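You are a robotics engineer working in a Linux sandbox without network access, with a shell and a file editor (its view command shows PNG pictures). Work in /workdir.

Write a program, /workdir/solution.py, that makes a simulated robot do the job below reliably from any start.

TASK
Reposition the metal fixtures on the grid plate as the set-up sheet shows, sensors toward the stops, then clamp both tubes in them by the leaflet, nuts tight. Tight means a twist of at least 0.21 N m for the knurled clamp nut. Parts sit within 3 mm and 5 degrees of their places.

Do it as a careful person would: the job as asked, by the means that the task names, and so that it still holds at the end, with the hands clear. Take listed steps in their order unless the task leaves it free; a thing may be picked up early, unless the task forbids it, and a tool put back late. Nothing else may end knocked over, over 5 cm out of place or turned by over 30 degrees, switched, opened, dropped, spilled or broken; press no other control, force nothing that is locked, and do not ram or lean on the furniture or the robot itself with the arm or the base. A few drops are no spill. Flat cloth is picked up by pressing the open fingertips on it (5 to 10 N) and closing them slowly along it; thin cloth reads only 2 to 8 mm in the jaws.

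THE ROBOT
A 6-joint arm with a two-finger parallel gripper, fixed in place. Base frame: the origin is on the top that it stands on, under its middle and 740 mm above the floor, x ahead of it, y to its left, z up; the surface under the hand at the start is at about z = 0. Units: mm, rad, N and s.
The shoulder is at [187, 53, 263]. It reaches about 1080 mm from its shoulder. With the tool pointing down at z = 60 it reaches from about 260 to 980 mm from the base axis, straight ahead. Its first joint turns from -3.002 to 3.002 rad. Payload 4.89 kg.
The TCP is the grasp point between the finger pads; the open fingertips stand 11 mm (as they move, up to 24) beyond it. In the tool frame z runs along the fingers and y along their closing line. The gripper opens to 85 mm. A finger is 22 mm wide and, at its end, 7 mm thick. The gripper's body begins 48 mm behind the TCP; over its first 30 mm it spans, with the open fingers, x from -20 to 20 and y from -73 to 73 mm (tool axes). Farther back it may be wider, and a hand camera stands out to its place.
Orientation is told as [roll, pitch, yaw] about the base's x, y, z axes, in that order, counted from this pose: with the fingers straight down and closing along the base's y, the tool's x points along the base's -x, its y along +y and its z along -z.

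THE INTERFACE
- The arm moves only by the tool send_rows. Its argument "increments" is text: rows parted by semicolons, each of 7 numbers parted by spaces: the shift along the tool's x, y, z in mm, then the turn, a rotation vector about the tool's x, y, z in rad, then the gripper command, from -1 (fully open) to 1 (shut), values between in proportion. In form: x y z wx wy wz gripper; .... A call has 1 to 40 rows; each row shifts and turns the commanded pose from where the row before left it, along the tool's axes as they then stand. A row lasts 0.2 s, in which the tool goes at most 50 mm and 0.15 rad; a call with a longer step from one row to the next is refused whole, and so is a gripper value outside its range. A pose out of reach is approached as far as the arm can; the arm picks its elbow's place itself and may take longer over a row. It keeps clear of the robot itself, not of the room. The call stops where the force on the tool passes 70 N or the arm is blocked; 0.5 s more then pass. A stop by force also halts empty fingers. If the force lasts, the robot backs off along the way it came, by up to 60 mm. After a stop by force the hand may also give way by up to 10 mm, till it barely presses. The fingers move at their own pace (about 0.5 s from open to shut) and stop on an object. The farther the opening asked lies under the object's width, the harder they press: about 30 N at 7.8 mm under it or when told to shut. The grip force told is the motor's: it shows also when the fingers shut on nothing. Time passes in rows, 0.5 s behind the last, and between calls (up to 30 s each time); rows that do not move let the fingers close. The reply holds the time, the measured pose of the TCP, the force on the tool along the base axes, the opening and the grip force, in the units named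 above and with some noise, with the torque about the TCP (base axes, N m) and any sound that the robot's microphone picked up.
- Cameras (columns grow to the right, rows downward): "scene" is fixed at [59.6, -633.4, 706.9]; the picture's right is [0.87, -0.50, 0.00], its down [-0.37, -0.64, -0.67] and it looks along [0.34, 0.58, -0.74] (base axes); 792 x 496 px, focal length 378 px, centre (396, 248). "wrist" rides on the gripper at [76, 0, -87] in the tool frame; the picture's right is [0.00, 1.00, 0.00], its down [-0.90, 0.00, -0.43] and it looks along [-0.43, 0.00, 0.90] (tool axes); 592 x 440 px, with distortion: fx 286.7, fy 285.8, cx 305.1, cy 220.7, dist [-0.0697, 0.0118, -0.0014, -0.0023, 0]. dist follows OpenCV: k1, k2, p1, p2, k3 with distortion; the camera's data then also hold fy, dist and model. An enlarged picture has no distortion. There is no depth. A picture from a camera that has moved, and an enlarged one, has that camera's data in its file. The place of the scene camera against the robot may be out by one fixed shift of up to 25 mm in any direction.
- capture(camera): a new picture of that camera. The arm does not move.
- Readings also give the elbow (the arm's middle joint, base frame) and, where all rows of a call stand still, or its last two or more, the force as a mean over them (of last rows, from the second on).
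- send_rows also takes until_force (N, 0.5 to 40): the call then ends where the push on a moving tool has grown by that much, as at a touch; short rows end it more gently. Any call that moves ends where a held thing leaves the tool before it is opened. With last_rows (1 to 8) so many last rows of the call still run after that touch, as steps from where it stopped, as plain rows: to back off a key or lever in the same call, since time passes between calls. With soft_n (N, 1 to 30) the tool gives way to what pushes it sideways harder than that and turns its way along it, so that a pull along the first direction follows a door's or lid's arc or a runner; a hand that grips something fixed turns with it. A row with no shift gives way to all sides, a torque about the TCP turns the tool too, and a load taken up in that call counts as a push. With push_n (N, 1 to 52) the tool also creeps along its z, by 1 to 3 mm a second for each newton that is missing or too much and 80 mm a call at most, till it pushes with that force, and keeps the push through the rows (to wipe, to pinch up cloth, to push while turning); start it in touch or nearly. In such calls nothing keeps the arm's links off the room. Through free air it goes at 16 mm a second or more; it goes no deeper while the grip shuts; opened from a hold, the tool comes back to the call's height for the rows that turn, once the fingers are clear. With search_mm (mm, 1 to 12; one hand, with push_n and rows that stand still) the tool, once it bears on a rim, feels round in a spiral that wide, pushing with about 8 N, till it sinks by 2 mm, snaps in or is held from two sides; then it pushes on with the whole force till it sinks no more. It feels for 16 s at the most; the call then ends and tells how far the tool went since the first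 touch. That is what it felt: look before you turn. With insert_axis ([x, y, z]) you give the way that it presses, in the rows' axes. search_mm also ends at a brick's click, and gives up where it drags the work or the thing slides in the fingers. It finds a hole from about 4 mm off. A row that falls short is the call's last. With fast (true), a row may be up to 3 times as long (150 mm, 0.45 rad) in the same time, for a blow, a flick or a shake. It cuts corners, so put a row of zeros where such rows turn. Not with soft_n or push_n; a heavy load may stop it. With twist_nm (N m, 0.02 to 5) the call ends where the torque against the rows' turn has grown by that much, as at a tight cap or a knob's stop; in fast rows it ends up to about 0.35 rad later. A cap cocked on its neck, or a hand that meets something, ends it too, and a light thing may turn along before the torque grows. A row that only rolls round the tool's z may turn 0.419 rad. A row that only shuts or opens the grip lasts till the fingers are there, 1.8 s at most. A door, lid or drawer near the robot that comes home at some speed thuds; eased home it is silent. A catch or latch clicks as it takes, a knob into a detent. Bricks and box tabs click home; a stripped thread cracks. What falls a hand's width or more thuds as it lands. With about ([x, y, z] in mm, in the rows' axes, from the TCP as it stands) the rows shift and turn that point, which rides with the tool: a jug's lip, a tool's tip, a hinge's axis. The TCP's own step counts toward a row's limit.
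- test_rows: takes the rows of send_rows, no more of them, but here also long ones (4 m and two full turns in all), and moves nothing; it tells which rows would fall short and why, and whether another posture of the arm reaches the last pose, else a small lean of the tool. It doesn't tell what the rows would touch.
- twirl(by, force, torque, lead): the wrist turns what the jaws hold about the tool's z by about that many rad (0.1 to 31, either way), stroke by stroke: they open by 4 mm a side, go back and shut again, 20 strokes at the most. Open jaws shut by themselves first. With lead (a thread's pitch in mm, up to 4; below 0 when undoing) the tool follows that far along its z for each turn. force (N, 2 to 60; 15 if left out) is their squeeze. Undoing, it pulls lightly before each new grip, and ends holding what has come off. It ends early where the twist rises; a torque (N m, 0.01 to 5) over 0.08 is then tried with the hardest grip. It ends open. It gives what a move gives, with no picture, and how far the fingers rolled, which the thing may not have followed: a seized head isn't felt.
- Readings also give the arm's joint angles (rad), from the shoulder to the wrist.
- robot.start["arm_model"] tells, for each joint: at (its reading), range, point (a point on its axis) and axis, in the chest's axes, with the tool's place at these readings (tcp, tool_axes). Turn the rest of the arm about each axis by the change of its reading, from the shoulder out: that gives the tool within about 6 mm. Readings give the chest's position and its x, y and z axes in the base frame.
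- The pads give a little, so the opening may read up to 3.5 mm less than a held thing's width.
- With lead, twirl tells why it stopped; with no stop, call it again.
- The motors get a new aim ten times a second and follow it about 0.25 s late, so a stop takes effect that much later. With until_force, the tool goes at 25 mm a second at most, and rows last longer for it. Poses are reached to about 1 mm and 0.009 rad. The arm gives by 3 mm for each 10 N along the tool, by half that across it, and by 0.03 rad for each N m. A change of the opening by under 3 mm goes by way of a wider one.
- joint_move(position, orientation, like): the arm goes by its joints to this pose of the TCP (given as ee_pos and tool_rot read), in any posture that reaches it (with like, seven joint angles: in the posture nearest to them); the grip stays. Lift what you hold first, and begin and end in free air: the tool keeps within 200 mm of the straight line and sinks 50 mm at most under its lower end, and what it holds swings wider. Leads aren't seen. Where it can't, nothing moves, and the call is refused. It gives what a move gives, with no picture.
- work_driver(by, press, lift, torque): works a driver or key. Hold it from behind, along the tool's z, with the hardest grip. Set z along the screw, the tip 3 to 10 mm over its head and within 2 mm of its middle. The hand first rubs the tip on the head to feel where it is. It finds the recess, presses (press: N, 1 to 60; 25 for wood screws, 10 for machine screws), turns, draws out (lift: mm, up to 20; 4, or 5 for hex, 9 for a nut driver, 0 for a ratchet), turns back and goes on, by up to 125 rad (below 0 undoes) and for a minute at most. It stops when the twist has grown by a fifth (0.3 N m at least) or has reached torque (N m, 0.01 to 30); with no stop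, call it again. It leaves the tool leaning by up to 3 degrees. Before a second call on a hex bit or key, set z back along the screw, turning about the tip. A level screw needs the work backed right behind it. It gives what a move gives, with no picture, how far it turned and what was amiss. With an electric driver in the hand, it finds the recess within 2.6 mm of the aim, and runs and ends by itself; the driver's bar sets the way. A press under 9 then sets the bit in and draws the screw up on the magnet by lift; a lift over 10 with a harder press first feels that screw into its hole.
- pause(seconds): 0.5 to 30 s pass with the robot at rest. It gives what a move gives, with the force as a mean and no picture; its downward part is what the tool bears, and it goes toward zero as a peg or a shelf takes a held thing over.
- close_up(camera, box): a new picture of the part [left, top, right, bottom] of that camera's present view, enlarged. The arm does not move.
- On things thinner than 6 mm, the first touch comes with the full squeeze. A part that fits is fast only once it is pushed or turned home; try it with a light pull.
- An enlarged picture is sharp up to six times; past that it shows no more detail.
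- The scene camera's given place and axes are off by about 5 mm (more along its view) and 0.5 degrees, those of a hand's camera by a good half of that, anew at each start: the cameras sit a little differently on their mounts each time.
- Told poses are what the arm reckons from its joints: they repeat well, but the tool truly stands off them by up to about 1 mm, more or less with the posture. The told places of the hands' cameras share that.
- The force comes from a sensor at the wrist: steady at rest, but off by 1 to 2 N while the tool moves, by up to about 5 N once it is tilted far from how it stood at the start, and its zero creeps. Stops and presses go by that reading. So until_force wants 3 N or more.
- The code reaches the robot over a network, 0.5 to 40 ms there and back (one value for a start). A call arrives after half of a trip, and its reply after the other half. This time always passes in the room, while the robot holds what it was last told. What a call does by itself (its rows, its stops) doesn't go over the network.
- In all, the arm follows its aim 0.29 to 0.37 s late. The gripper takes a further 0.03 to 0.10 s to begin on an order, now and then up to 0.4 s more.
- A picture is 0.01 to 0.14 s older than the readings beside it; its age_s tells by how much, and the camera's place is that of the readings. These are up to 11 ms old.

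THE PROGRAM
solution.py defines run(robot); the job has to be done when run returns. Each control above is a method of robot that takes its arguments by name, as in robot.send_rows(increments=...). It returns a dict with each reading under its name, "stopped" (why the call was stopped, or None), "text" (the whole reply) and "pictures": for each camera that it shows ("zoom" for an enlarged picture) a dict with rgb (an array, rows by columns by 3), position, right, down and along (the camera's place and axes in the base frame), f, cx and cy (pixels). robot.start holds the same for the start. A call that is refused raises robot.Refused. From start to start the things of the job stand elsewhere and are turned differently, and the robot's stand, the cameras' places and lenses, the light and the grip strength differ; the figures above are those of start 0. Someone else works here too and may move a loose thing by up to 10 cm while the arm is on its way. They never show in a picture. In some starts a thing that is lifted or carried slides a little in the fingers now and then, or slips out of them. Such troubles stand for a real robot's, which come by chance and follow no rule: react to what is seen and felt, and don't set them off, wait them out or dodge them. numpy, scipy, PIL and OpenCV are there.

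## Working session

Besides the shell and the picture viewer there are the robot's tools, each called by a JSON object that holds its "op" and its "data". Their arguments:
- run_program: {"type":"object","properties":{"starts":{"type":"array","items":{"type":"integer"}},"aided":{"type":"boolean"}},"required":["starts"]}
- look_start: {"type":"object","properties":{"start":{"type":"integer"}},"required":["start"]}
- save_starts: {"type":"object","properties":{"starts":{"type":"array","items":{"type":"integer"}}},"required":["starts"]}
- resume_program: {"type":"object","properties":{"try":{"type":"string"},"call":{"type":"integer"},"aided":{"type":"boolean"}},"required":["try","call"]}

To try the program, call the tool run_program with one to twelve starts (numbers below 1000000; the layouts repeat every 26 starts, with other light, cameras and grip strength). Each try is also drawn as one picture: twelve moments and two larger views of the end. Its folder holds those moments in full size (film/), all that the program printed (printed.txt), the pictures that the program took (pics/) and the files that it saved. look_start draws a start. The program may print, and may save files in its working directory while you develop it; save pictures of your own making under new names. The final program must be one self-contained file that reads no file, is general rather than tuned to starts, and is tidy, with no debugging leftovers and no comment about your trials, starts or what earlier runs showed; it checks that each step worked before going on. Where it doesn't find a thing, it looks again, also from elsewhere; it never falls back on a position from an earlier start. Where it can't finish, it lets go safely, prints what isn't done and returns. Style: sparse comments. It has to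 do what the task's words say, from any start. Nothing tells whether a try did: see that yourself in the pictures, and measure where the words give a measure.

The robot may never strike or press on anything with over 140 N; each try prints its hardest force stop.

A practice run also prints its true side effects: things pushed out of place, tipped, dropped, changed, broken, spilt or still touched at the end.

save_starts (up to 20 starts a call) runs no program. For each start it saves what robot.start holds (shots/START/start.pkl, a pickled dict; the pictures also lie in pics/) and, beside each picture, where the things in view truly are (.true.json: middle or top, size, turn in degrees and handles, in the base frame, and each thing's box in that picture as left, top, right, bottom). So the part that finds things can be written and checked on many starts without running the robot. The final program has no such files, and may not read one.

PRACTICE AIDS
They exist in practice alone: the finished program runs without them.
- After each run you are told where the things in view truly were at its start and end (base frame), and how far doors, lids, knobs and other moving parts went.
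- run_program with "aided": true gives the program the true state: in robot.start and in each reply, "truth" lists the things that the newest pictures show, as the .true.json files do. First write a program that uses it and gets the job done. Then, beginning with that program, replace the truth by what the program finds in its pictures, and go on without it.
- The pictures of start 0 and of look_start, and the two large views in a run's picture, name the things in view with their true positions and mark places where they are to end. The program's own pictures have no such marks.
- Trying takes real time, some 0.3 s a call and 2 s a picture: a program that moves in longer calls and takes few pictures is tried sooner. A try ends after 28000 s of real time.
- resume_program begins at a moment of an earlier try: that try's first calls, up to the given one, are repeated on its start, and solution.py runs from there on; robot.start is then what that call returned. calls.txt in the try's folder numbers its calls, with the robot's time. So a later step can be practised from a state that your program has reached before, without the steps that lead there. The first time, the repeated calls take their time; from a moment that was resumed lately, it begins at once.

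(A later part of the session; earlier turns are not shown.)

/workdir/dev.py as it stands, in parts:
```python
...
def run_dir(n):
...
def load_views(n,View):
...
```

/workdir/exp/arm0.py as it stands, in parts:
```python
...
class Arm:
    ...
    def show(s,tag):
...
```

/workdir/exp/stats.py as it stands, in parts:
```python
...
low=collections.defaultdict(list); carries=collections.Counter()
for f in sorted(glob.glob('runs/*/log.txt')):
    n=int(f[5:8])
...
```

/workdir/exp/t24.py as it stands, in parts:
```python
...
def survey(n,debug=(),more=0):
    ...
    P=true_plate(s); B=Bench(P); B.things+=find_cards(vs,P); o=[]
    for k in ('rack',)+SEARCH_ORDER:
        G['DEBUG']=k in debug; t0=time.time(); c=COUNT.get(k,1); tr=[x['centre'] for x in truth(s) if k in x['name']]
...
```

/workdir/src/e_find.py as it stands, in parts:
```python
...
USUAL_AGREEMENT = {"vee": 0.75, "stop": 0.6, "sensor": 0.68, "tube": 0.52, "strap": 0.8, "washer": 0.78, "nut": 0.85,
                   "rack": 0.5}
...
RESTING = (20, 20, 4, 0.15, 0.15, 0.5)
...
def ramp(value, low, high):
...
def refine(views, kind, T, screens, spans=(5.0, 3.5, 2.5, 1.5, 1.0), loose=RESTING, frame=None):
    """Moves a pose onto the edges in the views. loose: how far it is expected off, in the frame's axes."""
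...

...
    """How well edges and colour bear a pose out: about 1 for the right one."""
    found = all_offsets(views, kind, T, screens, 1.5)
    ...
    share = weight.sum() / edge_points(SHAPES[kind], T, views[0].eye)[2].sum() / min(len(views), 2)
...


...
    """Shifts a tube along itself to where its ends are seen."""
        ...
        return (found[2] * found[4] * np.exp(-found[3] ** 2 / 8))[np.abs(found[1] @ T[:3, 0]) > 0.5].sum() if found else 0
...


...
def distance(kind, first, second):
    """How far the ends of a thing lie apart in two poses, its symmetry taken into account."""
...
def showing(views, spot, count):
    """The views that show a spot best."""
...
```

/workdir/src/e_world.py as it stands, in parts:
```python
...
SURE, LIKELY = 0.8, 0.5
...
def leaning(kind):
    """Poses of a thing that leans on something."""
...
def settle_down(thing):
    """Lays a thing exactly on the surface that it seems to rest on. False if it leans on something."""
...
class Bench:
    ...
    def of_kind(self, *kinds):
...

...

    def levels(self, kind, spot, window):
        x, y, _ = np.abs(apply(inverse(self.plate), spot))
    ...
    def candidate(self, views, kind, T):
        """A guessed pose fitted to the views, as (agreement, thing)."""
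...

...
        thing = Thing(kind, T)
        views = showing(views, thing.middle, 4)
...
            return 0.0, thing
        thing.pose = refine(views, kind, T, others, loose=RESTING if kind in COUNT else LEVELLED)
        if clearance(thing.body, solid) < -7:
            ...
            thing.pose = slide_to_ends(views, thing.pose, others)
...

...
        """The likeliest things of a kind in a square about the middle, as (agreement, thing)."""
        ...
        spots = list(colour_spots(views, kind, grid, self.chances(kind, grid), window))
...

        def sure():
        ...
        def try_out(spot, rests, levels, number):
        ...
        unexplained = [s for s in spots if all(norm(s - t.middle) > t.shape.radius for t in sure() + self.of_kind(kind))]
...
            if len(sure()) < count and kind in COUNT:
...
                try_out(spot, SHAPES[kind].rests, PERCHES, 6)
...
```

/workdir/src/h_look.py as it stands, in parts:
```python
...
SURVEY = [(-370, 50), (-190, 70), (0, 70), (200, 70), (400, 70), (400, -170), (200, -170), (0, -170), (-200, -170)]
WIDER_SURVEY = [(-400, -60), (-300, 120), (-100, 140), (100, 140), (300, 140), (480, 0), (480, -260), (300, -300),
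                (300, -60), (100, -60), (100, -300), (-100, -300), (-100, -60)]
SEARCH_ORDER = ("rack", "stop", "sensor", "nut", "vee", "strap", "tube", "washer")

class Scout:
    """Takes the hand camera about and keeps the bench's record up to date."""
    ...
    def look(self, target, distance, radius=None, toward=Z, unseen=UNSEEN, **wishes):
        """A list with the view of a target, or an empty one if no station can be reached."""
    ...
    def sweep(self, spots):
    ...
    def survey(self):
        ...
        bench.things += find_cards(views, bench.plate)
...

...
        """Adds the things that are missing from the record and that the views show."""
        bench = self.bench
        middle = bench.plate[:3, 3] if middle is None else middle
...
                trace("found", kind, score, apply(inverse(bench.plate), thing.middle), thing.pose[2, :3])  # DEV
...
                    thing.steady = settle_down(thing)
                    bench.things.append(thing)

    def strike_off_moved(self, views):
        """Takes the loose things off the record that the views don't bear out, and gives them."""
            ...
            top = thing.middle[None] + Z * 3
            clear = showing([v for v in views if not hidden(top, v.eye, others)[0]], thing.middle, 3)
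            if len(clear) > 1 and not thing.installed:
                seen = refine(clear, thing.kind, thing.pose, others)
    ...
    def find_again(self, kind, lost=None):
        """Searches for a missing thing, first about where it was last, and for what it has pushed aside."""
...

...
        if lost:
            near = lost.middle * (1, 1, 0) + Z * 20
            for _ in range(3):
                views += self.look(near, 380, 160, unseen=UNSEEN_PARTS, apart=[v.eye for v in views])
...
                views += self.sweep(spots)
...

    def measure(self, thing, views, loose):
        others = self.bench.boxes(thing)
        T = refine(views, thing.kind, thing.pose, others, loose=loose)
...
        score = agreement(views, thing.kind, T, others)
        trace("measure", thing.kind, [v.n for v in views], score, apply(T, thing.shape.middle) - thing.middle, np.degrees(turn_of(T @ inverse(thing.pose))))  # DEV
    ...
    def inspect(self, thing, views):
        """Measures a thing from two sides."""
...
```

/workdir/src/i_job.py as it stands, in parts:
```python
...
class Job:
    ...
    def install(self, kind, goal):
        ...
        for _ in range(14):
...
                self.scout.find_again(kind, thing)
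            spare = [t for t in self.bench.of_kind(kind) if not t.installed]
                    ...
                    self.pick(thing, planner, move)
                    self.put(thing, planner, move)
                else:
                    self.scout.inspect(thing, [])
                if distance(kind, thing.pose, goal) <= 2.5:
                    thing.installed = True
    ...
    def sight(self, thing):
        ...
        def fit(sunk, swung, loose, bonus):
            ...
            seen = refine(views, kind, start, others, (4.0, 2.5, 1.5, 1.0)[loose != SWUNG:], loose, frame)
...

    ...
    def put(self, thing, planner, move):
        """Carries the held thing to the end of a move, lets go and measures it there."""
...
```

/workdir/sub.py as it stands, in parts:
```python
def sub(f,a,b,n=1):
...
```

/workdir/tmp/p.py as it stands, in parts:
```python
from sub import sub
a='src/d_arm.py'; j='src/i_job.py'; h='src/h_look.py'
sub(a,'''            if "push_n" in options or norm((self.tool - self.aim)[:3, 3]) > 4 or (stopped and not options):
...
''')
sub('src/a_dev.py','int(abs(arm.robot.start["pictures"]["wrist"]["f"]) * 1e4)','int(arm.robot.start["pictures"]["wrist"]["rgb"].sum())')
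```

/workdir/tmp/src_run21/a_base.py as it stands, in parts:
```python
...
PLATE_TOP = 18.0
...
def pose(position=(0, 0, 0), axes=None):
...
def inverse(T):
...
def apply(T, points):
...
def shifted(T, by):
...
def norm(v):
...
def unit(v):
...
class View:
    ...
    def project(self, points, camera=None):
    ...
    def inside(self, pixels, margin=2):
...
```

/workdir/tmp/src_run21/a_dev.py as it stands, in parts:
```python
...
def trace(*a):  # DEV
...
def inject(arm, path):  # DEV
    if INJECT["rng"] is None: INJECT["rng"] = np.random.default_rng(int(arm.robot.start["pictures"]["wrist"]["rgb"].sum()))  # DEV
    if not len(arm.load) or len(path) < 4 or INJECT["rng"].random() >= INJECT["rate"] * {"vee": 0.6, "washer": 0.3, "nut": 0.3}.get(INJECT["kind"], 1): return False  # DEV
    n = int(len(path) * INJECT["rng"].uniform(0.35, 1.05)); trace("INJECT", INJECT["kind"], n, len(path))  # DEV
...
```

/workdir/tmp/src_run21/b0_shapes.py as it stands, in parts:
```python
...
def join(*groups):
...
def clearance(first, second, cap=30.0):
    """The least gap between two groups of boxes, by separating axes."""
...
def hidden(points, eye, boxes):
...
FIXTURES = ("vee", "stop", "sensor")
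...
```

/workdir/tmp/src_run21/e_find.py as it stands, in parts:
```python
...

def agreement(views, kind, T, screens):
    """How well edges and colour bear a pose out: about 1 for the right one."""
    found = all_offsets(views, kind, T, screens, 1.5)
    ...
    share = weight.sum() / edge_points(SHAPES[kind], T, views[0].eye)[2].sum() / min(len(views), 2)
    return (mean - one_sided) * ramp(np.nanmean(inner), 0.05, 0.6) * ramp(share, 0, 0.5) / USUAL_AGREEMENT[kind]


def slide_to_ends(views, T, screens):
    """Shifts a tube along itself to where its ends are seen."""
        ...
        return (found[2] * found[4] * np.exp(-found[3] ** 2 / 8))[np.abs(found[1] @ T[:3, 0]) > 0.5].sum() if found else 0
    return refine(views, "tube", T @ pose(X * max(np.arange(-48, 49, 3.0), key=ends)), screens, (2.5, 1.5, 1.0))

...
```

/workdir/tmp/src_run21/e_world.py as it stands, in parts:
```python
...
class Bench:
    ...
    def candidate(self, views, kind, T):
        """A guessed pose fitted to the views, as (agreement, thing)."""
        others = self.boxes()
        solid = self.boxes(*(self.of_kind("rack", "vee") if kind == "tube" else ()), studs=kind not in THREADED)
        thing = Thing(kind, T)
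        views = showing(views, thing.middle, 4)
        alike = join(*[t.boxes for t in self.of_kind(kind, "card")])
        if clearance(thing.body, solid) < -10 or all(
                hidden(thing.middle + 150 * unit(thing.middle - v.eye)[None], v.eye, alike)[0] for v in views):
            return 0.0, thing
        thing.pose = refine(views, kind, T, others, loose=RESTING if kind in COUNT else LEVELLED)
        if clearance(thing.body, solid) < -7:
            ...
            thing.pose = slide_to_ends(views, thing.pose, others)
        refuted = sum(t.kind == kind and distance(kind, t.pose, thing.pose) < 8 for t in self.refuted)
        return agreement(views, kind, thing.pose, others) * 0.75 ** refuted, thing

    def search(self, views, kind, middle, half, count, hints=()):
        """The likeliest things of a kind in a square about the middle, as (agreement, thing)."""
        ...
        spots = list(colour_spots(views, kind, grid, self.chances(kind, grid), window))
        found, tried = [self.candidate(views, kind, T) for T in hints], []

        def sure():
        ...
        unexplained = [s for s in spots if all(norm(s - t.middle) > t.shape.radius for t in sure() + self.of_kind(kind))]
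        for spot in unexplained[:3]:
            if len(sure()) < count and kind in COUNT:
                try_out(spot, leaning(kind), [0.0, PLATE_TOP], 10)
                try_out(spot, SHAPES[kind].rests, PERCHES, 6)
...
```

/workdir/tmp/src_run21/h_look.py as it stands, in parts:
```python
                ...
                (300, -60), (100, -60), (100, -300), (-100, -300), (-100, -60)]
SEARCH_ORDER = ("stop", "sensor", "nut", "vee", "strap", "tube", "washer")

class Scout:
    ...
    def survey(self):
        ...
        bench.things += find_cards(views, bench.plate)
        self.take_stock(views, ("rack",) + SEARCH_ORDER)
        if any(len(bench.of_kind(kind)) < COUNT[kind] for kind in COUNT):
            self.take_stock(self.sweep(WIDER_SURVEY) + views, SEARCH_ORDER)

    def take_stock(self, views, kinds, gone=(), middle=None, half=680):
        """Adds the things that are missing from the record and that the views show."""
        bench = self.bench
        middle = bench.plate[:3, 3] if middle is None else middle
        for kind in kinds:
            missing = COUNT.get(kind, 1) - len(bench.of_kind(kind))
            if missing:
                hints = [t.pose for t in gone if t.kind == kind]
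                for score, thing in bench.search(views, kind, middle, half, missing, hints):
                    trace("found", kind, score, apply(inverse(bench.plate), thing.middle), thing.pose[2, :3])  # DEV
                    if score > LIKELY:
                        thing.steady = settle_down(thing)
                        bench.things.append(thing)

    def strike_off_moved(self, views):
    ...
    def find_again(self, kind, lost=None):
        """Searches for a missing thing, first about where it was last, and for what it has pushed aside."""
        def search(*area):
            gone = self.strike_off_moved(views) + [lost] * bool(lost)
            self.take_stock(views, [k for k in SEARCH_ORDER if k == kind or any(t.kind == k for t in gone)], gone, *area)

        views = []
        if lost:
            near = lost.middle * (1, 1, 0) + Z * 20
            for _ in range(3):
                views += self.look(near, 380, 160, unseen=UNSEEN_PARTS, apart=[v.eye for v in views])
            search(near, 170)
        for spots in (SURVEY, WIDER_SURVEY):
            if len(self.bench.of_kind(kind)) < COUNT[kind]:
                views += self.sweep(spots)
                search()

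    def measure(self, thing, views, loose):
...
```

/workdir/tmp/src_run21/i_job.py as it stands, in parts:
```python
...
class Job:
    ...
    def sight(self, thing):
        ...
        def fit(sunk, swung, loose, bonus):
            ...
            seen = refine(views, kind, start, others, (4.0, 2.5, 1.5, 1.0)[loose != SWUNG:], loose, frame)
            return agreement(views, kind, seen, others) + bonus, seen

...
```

```bash
cd /workdir && cp -r src tmp/src_run21 && cat > tmp/e1.py <<'E'
from sub import sub
sub('src/e_find.py','''def agreement(views, kind, T, screens):
    """How well edges and colour bear a pose out: about 1 for the right one."""''','''def agreement(views, kind, T, screens, least_colour=0.0):
    """How well edges and colour bear a pose out: about 1 for the right one."""''')
sub('src/e_find.py','''    return (mean - one_sided) * ramp(np.nanmean(inner), 0.05, 0.6) * ramp(share, 0, 0.5) / USUAL_AGREEMENT[kind]''','''    colour = max(ramp(np.nanmean(inner), 0.05, 0.6), least_colour)
    return (mean - one_sided) * colour * ramp(share, 0, 0.5) / USUAL_AGREEMENT[kind]''')
sub('src/i_job.py','return agreement(views, kind, seen, others) + bonus, seen','return agreement(views, kind, seen, others, least_colour=0.7) + bonus, seen')
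sub('src/e_world.py','''        others = self.boxes()
        solid = self.boxes(*(self.of_kind("rack", "vee") if kind == "tube" else ()), studs=kind not in THREADED)
        thing = Thing(kind, T)
        views = showing(views, thing.middle, 4)
        alike = join(*[t.boxes for t in self.of_kind(kind, "card")])
        if clearance(thing.body, solid) < -10 or all(
                hidden(thing.middle + 150 * unit(thing.middle - v.eye)[None], v.eye, alike)[0] for v in views):
            return 0.0, thing
''','''        def seen_against(*kinds):
            boxes = join(*[t.boxes for t in self.of_kind(*kinds)])
            return all(hidden(thing.middle + 150 * unit(thing.middle - v.eye)[None], v.eye, boxes)[0] for v in views)

        hollow = ("card", "rack", "vee") if kind == "tube" else ("card",)
        others, solid = self.boxes(), self.boxes(*self.of_kind(*hollow), studs=kind not in THREADED)
        thing = Thing(kind, T)
        views = showing(views, thing.middle, 4)
        if clearance(thing.body, solid) < -10 or seen_against(kind):
            return 0.0, thing
''')
sub('src/e_world.py','''        refuted = sum(t.kind == kind and distance(kind, t.pose, thing.pose) < 8 for t in self.refuted)
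        return agreement(views, kind, thing.pose, others) * 0.75 ** refuted, thing''','''        doubts = sum(t.kind == kind and distance(kind, t.pose, thing.pose) < 8 for t in self.refuted)
        return agreement(views, kind, thing.pose, others) * 0.75 ** (doubts + 2 * seen_against(kind, "card")), thing''')
sub('src/e_world.py','def search(self, views, kind, middle, half, count, hints=()):','def search(self, views, kind, middle, half, count, gone=()):')
sub('src/e_world.py','''        found, tried = [self.candidate(views, kind, T) for T in hints], []
''','''        places = [shifted(self.plate @ T, Z * up) for T in LAYOUT[kind] for up in (0, 7)] if gone else []
        found, tried = [self.candidate(views, kind, T) for T in [t.pose for t in gone] + places], []
''')
sub('src/e_world.py','''        for spot in unexplained[:3]:
            if len(sure()) < count and kind in COUNT:
                try_out(spot, leaning(kind), [0.0, PLATE_TOP], 10)''','''        for spot in [np.r_[t.middle[:2], 30.0] for t in gone] + unexplained[:3]:
            if len(sure()) < count and kind in COUNT:
                try_out(spot, leaning(kind), [0.0, PLATE_TOP, PLATE_TOP + 30], 10)''')
sub('src/e_world.py','''    def levels(self''','''    def missing(self, kind):
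        return COUNT.get(kind, 1) - len(self.of_kind(kind))

    def levels(self''')
sub('src/h_look.py','SEARCH_ORDER = ("stop",','SEARCH_ORDER = ("rack", "stop",')
sub('src/h_look.py','''        self.take_stock(views, ("rack",) + SEARCH_ORDER)
        if any(len(bench.of_kind(kind)) < COUNT[kind] for kind in COUNT):
            self.take_stock(self.sweep(WIDER_SURVEY) + views, SEARCH_ORDER)

    def take_stock(self, views, kinds, gone=(), middle=None, half=680):
        """Adds the things that are missing from the record and that the views show."""
        bench = self.bench
        middle = bench.plate[:3, 3] if middle is None else middle
        for kind in kinds:
            missing = COUNT.get(kind, 1) - len(bench.of_kind(kind))
            if missing:
                hints = [t.pose for t in gone if t.kind == kind]
                for score, thing in bench.search(views, kind, middle, half, missing, hints):
                    trace("found", kind, score, apply(inverse(bench.plate), thing.middle), thing.pose[2, :3])  # DEV
                    if score > LIKELY:
                        thing.steady = settle_down(thing)
                        bench.things.append(thing)
''','''        self.take_stock(views, SEARCH_ORDER, SURE)
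        if any(map(bench.missing, SEARCH_ORDER)):
            self.take_stock(self.sweep(WIDER_SURVEY) + views, SEARCH_ORDER, LIKELY)

    def take_stock(self, views, kinds, least, gone=(), middle=None, half=680):
        """Adds the things that are missing from the record and that the views show."""
        bench = self.bench
        middle = bench.plate[:3, 3] if middle is None else middle
        for kind in filter(bench.missing, kinds):
            alike = [t for t in gone if t.kind == kind]
            for score, thing in bench.search(views, kind, middle, half, bench.missing(kind), alike):
                trace("found", kind, score, apply(inverse(bench.plate), thing.middle), thing.pose[2, :3])  # DEV
                if score > least:
                    thing.steady = settle_down(thing)
                    bench.things.append(thing)
''')
sub('src/h_look.py','''        def search(*area):
            gone = self.strike_off_moved(views) + [lost] * bool(lost)
            self.take_stock(views, [k for k in SEARCH_ORDER if k == kind or any(t.kind == k for t in gone)], gone, *area)

        views = []
        if lost:
            near = lost.middle * (1, 1, 0) + Z * 20
            for _ in range(3):
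                views += self.look(near, 380, 160, unseen=UNSEEN_PARTS, apart=[v.eye for v in views])
            search(near, 170)
        for spots in (SURVEY, WIDER_SURVEY):
            if len(self.bench.of_kind(kind)) < COUNT[kind]:
                views += self.sweep(spots)
                search()
''','''        def wanted():
            return [k for k in SEARCH_ORDER if self.bench.missing(k) and k in [kind] + [t.kind for t in gone]]

        views, gone = [], [lost] * bool(lost)
        if lost:
            near = lost.middle * (1, 1, 0) + Z * 20
            for _ in range(3):
                views += self.look(near, 380, 160, unseen=UNSEEN_PARTS, apart=[v.eye for v in views])
            gone += self.strike_off_moved(views)
            self.take_stock(views, wanted(), SURE, gone, near, 170)
        for spots, least in ((SURVEY, SURE), (WIDER_SURVEY, LIKELY)):
            if wanted():
                views += self.sweep(spots)
                gone += self.strike_off_moved(views)
                self.take_stock(views, wanted(), least, gone)
''')
sub('src/h_look.py','''        T = refine(views, thing.kind, thing.pose, others, loose=loose)
        score =''','''        T = refine(views, thing.kind, thing.pose, others, loose=loose)
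        if thing.kind == "tube" and agreement(views, "tube", T, others) < SURE:
            T = slide_to_ends(views, T, others, loose)
        score =''')
sub('src/e_find.py','def slide_to_ends(views, T, screens):','def slide_to_ends(views, T, screens, loose=RESTING):')
sub('src/e_find.py','''    return refine(views, "tube", T @ pose(X * max(np.arange(-48, 49, 3.0), key=ends)), screens, (2.5, 1.5, 1.0))''','''    best = max(np.arange(-48, 49, 3.0), key=ends)
    return refine(views, "tube", T @ pose(X * best), screens, (2.5, 1.5, 1.0), loose)''')
sub('src/i_job.py','''            if len(self.bench.of_kind(kind)) < COUNT[kind]:
''','''            if self.bench.missing(kind):
''')
sub('src/i_job.py','''                    self.put(thing, planner, move)
                if distance''','''                    self.put(thing, planner, move)
                else:
                    self.scout.inspect(thing, [])
                if distance''')
E
./py tmp/e1.py && ./build && cat > exp/t29.py <<'E'
from exp.t24 import *
import re
def case(n,kind,tag,installed):
    vs0,B=survey(n); vs=load_views(n,View); log=open(run_dir(n)+'/log.txt').read()
    rest=log[log.index(tag):]; k=int(re.search(r'VIEW (\d+)',rest).group(1)); p=np.array(re.search(r'rows.*?\[(.*?)\]',rest).group(1).split(),float)
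    S=Scout.__new__(Scout); S.bench=B; G['trace']=print
    B.things=[t for t in B.things if t.kind not in installed]
    lost=min(B.of_kind(kind),key=lambda t:norm(t.middle-B.plate[:3,3])); B.things.remove(lost); lost.pose=pose(p-Z*15,lost.pose[:3,:3])
    for kk in installed:
        for T in LAYOUT[kk]: t=Thing(kk,B.plate@T); t.installed=True; B.things.append(t)
    t0=time.time(); S.take_stock(vs[k:k+3],[kind],SURE,[lost],np.r_[p[:2],20],170); print(n,k,p,round(time.time()-t0))
a=sys.argv[1]
if a=='a': case('21_4','tube','INJECT tube 12 33',FIXTURES)
if a=='b': case('21_0','tube','INJECT tube 14 18',FIXTURES)
if a=='c': case('21_9','tube','INJECT tube 14 16',FIXTURES)
if a=='d': case('21_9','tube','INJECT tube 27 28',FIXTURES)
if a=='e': case('21_12','washer','INJECT washer',tuple(FIXTURES)+('tube','strap'))
E
nproc; for a in a b c d e; do ./py exp/t29.py $a > tmp/o_$a.txt 2>&1 & done; wait; tail -qn 2 tmp/o_[a-e].txt
```

```text
1888 solution.py
2
found tube 0.8477600602711465 [-103.89  176.89   12.56] [0.01 0.   1.  ]
21_4 51 [521.2  35.9 167.9] 8
found tube 1.3285057377608924 [-27.    46.52  63.22] [-0.34 -0.01  0.94]
21_0 50 [536.6 -50.6 144.1] 25
found tube 1.407327285023436 [-27.92  47.78  63.35] [-0.34  0.    0.94]
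21_9 62 [539.3 -52.7 131.2] 17
found tube 1.493421727985182 [-7.62 39.95 56.1 ] [-0. -0.  1.]
21_9 77 [549.7 -75.5 126.7] 2
found washer 1.0499734458347505 [-40.55   0.03  83.72] [0.01 0.06 1.  ]
21_12 101 [ 294.9 -409.3  154. ] 0
```

```bash
cd /workdir; (./py exp/t24.py 18_50 20_17 21_10 > tmp/o1.txt 2>&1 &  ./py exp/t24.py 21_20 18_44 21_12 > tmp/o2.txt 2>&1; wait); cat tmp/o1.txt tmp/o2.txt; for f in runs/01[89]_*/log.txt runs/02[01]_*/log.txt; do awk '/=====/{exit} $2=="found" && $4<0.82 {print FILENAME, $3, $4}' $f; done
```

```text
18_50 rack 1.20 | rack 0.77 17s | stop 1.14 1.14 | sens 1.12 1.06 | nut 0.95 0.88 | vee 1.13 1.02 0.94 0.90 | stra 1.01 0.92 | tube 1.27 0.96 | wash 1.00 0.86
20_17 rack 0.97 | rack 0.77 14s | stop 1.31 1.24 | sens 1.24 0.86 | nut 1.09 1.06 | vee 1.10 1.08 1.07 1.02 | stra 1.10 0.88 | tube 1.26 1.10 | wash 1.00 0.99
21_10 rack 1.20 | rack 0.77 18s | stop 1.25 1.24 | sens 1.14 1.09 | nut 1.04 1.01 | vee 1.05 1.01 0.97 0.93 | stra 1.04 1.03 | tube 1.34 1.31 | wash 0.97 0.83
21_20 rack 1.21 | rack 0.73 15s | stop 1.20 1.17 | sens 1.16 1.08 | nut 1.03 1.02 | vee 1.12 1.09 1.08 1.05 | stra 1.06 1.03 | tube 1.43 1.08 | wash 0.98 0.91
18_44 rack 0.99 | rack 0.03 15s | stop 1.25 1.09 | sens 1.24 1.20 | nut 1.09 1.03 | vee 1.14 1.07 1.02 0.54/41 44s | stra 1.07 0.89 | tube 1.44 1.23 | wash 1.04 0.88
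21_12 rack 1.03 | rack 0.79 15s | stop 1.25 1.24 | sens 1.16 1.12 | nut 1.04 1.02 | vee 1.18 1.10 1.05 1.01 | stra 1.06 0.91 | tube 1.50 1.16 | wash 1.00 0.96
runs/018_start34/log.txt vee 0.79
runs/018_start34/log.txt strap 0.79
runs/018_start34/log.txt tube 0.8
runs/018_start50/log.txt tube 0.81
```

{"op": "run_program", "data": {"starts": [0,4], "aided": true}}

```text
start 0: the program ran to its end; ended at 1096 s after 422 calls; force stops 0; side effects: none; picture: runs/022_start0/film.png
truly, at the start (base frame, mm): vee fixture middle [385.0, 4.0, 30.0], turned -135.0 degrees; vee fixture middle [640.0, -251.0, 30.0], turned -135.0 degrees; vee fixture middle [442.0, 60.0, 30.0], turned -135.0 degrees; vee fixture middle [696.0, -194.0, 30.0], turned -135.0 degrees; end stop middle [615.0, 41.0, 10.0], turned -17.0 degrees; end stop middle [725.0, -166.0, 43.0], turned -135.0 degrees; sensor post middle [301.0, -118.0, 38.0], turned 14.0 degrees; sensor post middle [701.0, -369.0, 38.0], turned -54.0 degrees; cut tube middle [277.0, 168.0, 31.0], turned 45.0 degrees; cut tube middle [317.0, 136.0, 31.0], turned 45.0 degrees; clamp strap middle [801.0, -260.0, 10.0], turned 114.0 degrees; thick washer middle [752.0, -403.0, 4.0], turned 40.0 degrees; clamp strap middle [917.0, -318.0, 10.0], turned 29.0 degrees; thick washer middle [596.0, -506.0, 4.0], turned -12.0 degrees; knurled clamp nut middle [505.0, -421.0, 10.0], turned -144.0 degrees; knurled clamp nut middle [463.0, -478.0, 10.0], turned -22.0 degrees
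truly, at the end (base frame, mm): vee fixture middle [442.0, -81.0, 30.0], turned -45.0 degrees; vee fixture middle [555.0, -194.0, 30.0], turned -45.0 degrees; vee fixture middle [498.0, -25.0, 30.0], turned -45.0 degrees; vee fixture middle [612.0, -138.0, 30.0], turned -45.0 degrees; end stop middle [470.0, 3.0, 43.0], turned 135.0 degrees; end stop middle [414.0, -53.0, 43.0], turned -45.0 degrees; sensor post middle [580.0, -219.0, 43.0], turned -45.0 degrees; sensor post middle [636.0, -162.0, 43.0], turned -45.0 degrees; cut tube middle [493.0, -132.0, 55.0], turned -45.0 degrees; cut tube middle [548.0, -75.0, 55.0], turned -45.0 degrees; clamp strap middle [498.0, -81.0, 70.0], turned 135.0 degrees; clamp strap middle [555.0, -137.0, 70.0], turned 135.0 degrees; thick washer middle [555.0, -139.0, 84.0], turned 17.0 degrees; knurled clamp nut middle [499.0, -81.0, 98.0], turned 151.0 degrees; knurled clamp nut middle [555.0, -138.0, 98.0], turned -84.0 degrees; leaflet middle [883.0, -72.0, 133.0], turned -45.0 degrees
vee: dropped on purpose
sensor: dropped on purpose
washer: it slipped out

start 4: the program ran to its end; ended at 983 s after 393 calls; force stops 0; side effects: none; picture: runs/022_start4/film.png
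truly, at the start (base frame, mm): vee fixture middle [385.0, 4.0, 30.0], turned -135.0 degrees; vee fixture middle [640.0, -251.0, 30.0], turned -135.0 degrees; vee fixture middle [442.0, 60.0, 30.0], turned -135.0 degrees; vee fixture middle [696.0, -194.0, 30.0], turned -135.0 degrees; end stop middle [470.0, 88.0, 43.0], turned -135.0 degrees; end stop middle [725.0, -166.0, 43.0], turned -135.0 degrees; sensor post middle [275.0, -220.0, 38.0], turned 150.0 degrees; sensor post middle [361.0, -185.0, 15.0], turned -1.0 degrees; cut tube middle [277.0, 168.0, 31.0], turned 45.0 degrees; cut tube middle [317.0, 136.0, 31.0], turned 45.0 degrees; clamp strap middle [793.0, -386.0, 10.0], turned -70.0 degrees; clamp strap middle [503.0, -385.0, 10.0], turned 77.0 degrees; thick washer middle [825.0, -230.0, 4.0], turned 83.0 degrees; knurled clamp nut middle [735.0, -304.0, 10.0], turned -84.0 degrees; knurled clamp nut middle [675.0, -410.0, 10.0], turned -151.0 degrees
truly, at the end (base frame, mm): vee fixture middle [442.0, -81.0, 30.0], turned -45.0 degrees; vee fixture middle [555.0, -194.0, 30.0], turned -45.0 degrees; vee fixture middle [498.0, -25.0, 30.0], turned -45.0 degrees; vee fixture middle [612.0, -138.0, 30.0], turned 135.0 degrees; end stop middle [470.0, 4.0, 43.0], turned -45.0 degrees; end stop middle [414.0, -53.0, 43.0], turned -45.0 degrees; sensor post middle [580.0, -219.0, 43.0], turned -45.0 degrees; sensor post middle [637.0, -163.0, 43.0], turned -45.0 degrees; cut tube middle [492.0, -131.0, 55.0], turned -45.0 degrees; cut tube middle [549.0, -76.0, 55.0], turned -45.0 degrees; clamp strap middle [555.0, -139.0, 70.0], turned -45.0 degrees; thick washer middle [499.0, -82.0, 84.0], turned -158.0 degrees; clamp strap middle [498.0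, -82.0, 70.0], turned 135.0 degrees; thick washer middle [555.0, -138.0, 84.0], turned 83.0 degrees; knurled clamp nut middle [499.0, -81.0, 98.0], turned -171.0 degrees; knurled clamp nut middle [555.0, -138.0, 98.0], turned 123.0 degrees
vee: dropped on purpose
vee: dropped on purpose
tube: dropped on purpose
tube: dropped on purpose
tube: dropped on purpose
```

```bash
cd /workdir; sed -i "s/for k in ('rack',)+SEARCH_ORDER/for k in SEARCH_ORDER/" exp/t24.py; for r in 022_start0 021_start2; do grep -B5 -A22 "MISHAP it slipped out" runs/$r/log.txt | awk 'NR<=6 || /found|=====/' | cut -c1-250; echo; done; for k in vee stop sensor tube strap washer nut; do echo $k $(cat runs/01[2-9]_*/log.txt runs/02*/log.txt | awk -v k=$k '/=====/{c=$3} /gripped/&&c==k{n++} /MISHAP it slipped/&&c==k{s++} END{print n, s+0}'); done
```

```text
  369 rows 5 {'until_force': 8} [ 751.9 -403.5   25.5] [ 0.64 -0.41  0.33] [-0.4  0.  -0.2] 42.5 None ['t: 565.1', 'wrist_torque: [-0.01, -0.08, 0.0]', 'finger_force: 0.0']
  370 rows 2 {} [ 751.9 -403.5   25.4] [ 0.64 -0.41  0.23] [-0.4  0.1 -0.4] 24.2 None ['t: 566.4', 'mean force: [-0.33, -0.12, -0.24]', 'wrist_torque: [-0.01, -0.09, -0.01]', 'finger_force: 30.1']
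  370 gripped 24.2 [ 0.75 -0.16  0.22] [ 0.12 -0.01  0.14]
  370 rows 4 {'until_force': 30} [ 751.6 -403.3   45.8] [ 0.34 -0.21  0.63] [-0.5  0.1 -0.9] 0.0 None ['t: 567.9', 'wrist_torque: [-0.01, -0.11, -0.02]', 'finger_force: 23.0']
  371 rows 18 {} [ 751.6 -403.2   46.1] [ 252.13 -320.52 -108.5 ] [-0.3  0.2  0.5] 0.0 stopped in row 1: the held thing left the tool; the commanded pose is now the measured one ['t: 569.0', 'wrist_torque: [-0.04, -0.08, 0.0]', 'finger_force: 23.3']
  371 MISHAP it slipped out
  378 found nut 0.0 [ 204.12 -235.7    10.  ] [ 0. -0.  1.]
  378 found washer 0.95 [364.61 -37.42   3.92] [-0.01 -0.02  1.  ]

  775 rows 5 {'until_force': 8} [ 570.1 -545.3   25.4] [0.44 0.57 0.24] [0.2 0.4 1. ] 42.0 None ['t: 887.7', 'wrist_torque: [-0.07, 0.06, 0.01]', 'finger_force: 0.1']
  775 rows 2 {} [ 570.1 -545.3   25.4] [0.44 0.57 0.24] [0.3 0.3 1.1] 23.2 None ['t: 888.9', 'mean force: [0.27, 0.35, 1.1]', 'wrist_torque: [-0.05, 0.05, 0.02]', 'finger_force: 21.2']
  775 gripped 23.2 [-0.27 -0.67  0.24] [ 0.12  0.1  -0.04]
  776 rows 4 {'until_force': 30} [ 569.7 -545.4   45.8] [0.04 0.47 0.64] [0.2 0.4 0.2] 23.2 None ['t: 890.3', 'wrist_torque: [-0.08, 0.04, 0.01]', 'finger_force: 0.0']
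  777 rows 17 {} [ 569.8 -546.5   63.8] [  71.95 -394.29  -90.82] [ 0.8 -0.7  3.9] 0.0 stopped in row 2: the held thing left the tool; the commanded pose is now the measured one ['t: 891.5', 'wrist_torque: [0.08, 0.1, -0.01]', 'finger_force: 17.1']
  777 MISHAP it slipped out
  787 found washer 0.92 [ 288.32 -218.95    4.16] [ 0.01 -0.02  1.  ]
  787 ===== washer [-40.    0.   84.2] from [ 288.32 -218.95    4.  ] t 903.9

vee 239 2
stop 140 1
sensor 118 1
tube 122 0
strap 104 0
washer 107 3
nut 85 0
```

```bash
cd /workdir && cat > tmp/e2.py <<'E'
from sub import sub
sub('src/h_look.py','''            clear = showing([v for v in views if not hidden(top, v.eye, others)[0]], thing.middle, 3)
''','''            clear = [v for v in views if v.inside(v.project(top), 30)[0] and not hidden(top, v.eye, others)[0]]
            clear = showing(clear, thing.middle, 3)
''')
sub('src/a_dev.py','{"vee": 0.6, "washer": 0.3, "nut": 0.3}','{"vee": 0.15, "stop": 0.2, "sensor": 0.2, "washer": 0.8, "nut": 0.8, "strap": 0.6}')
E
./py tmp/e2.py && ./build && grep -n "def inside" -A3 src/a_base.py
```

```text
1889 solution.py
135:    def inside(self, pixels, margin=2):
136-        return np.all((pixels >= margin) & (pixels <= self.size - 1 - margin), axis=-1)
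137-
138-    def scale(self, point):
```

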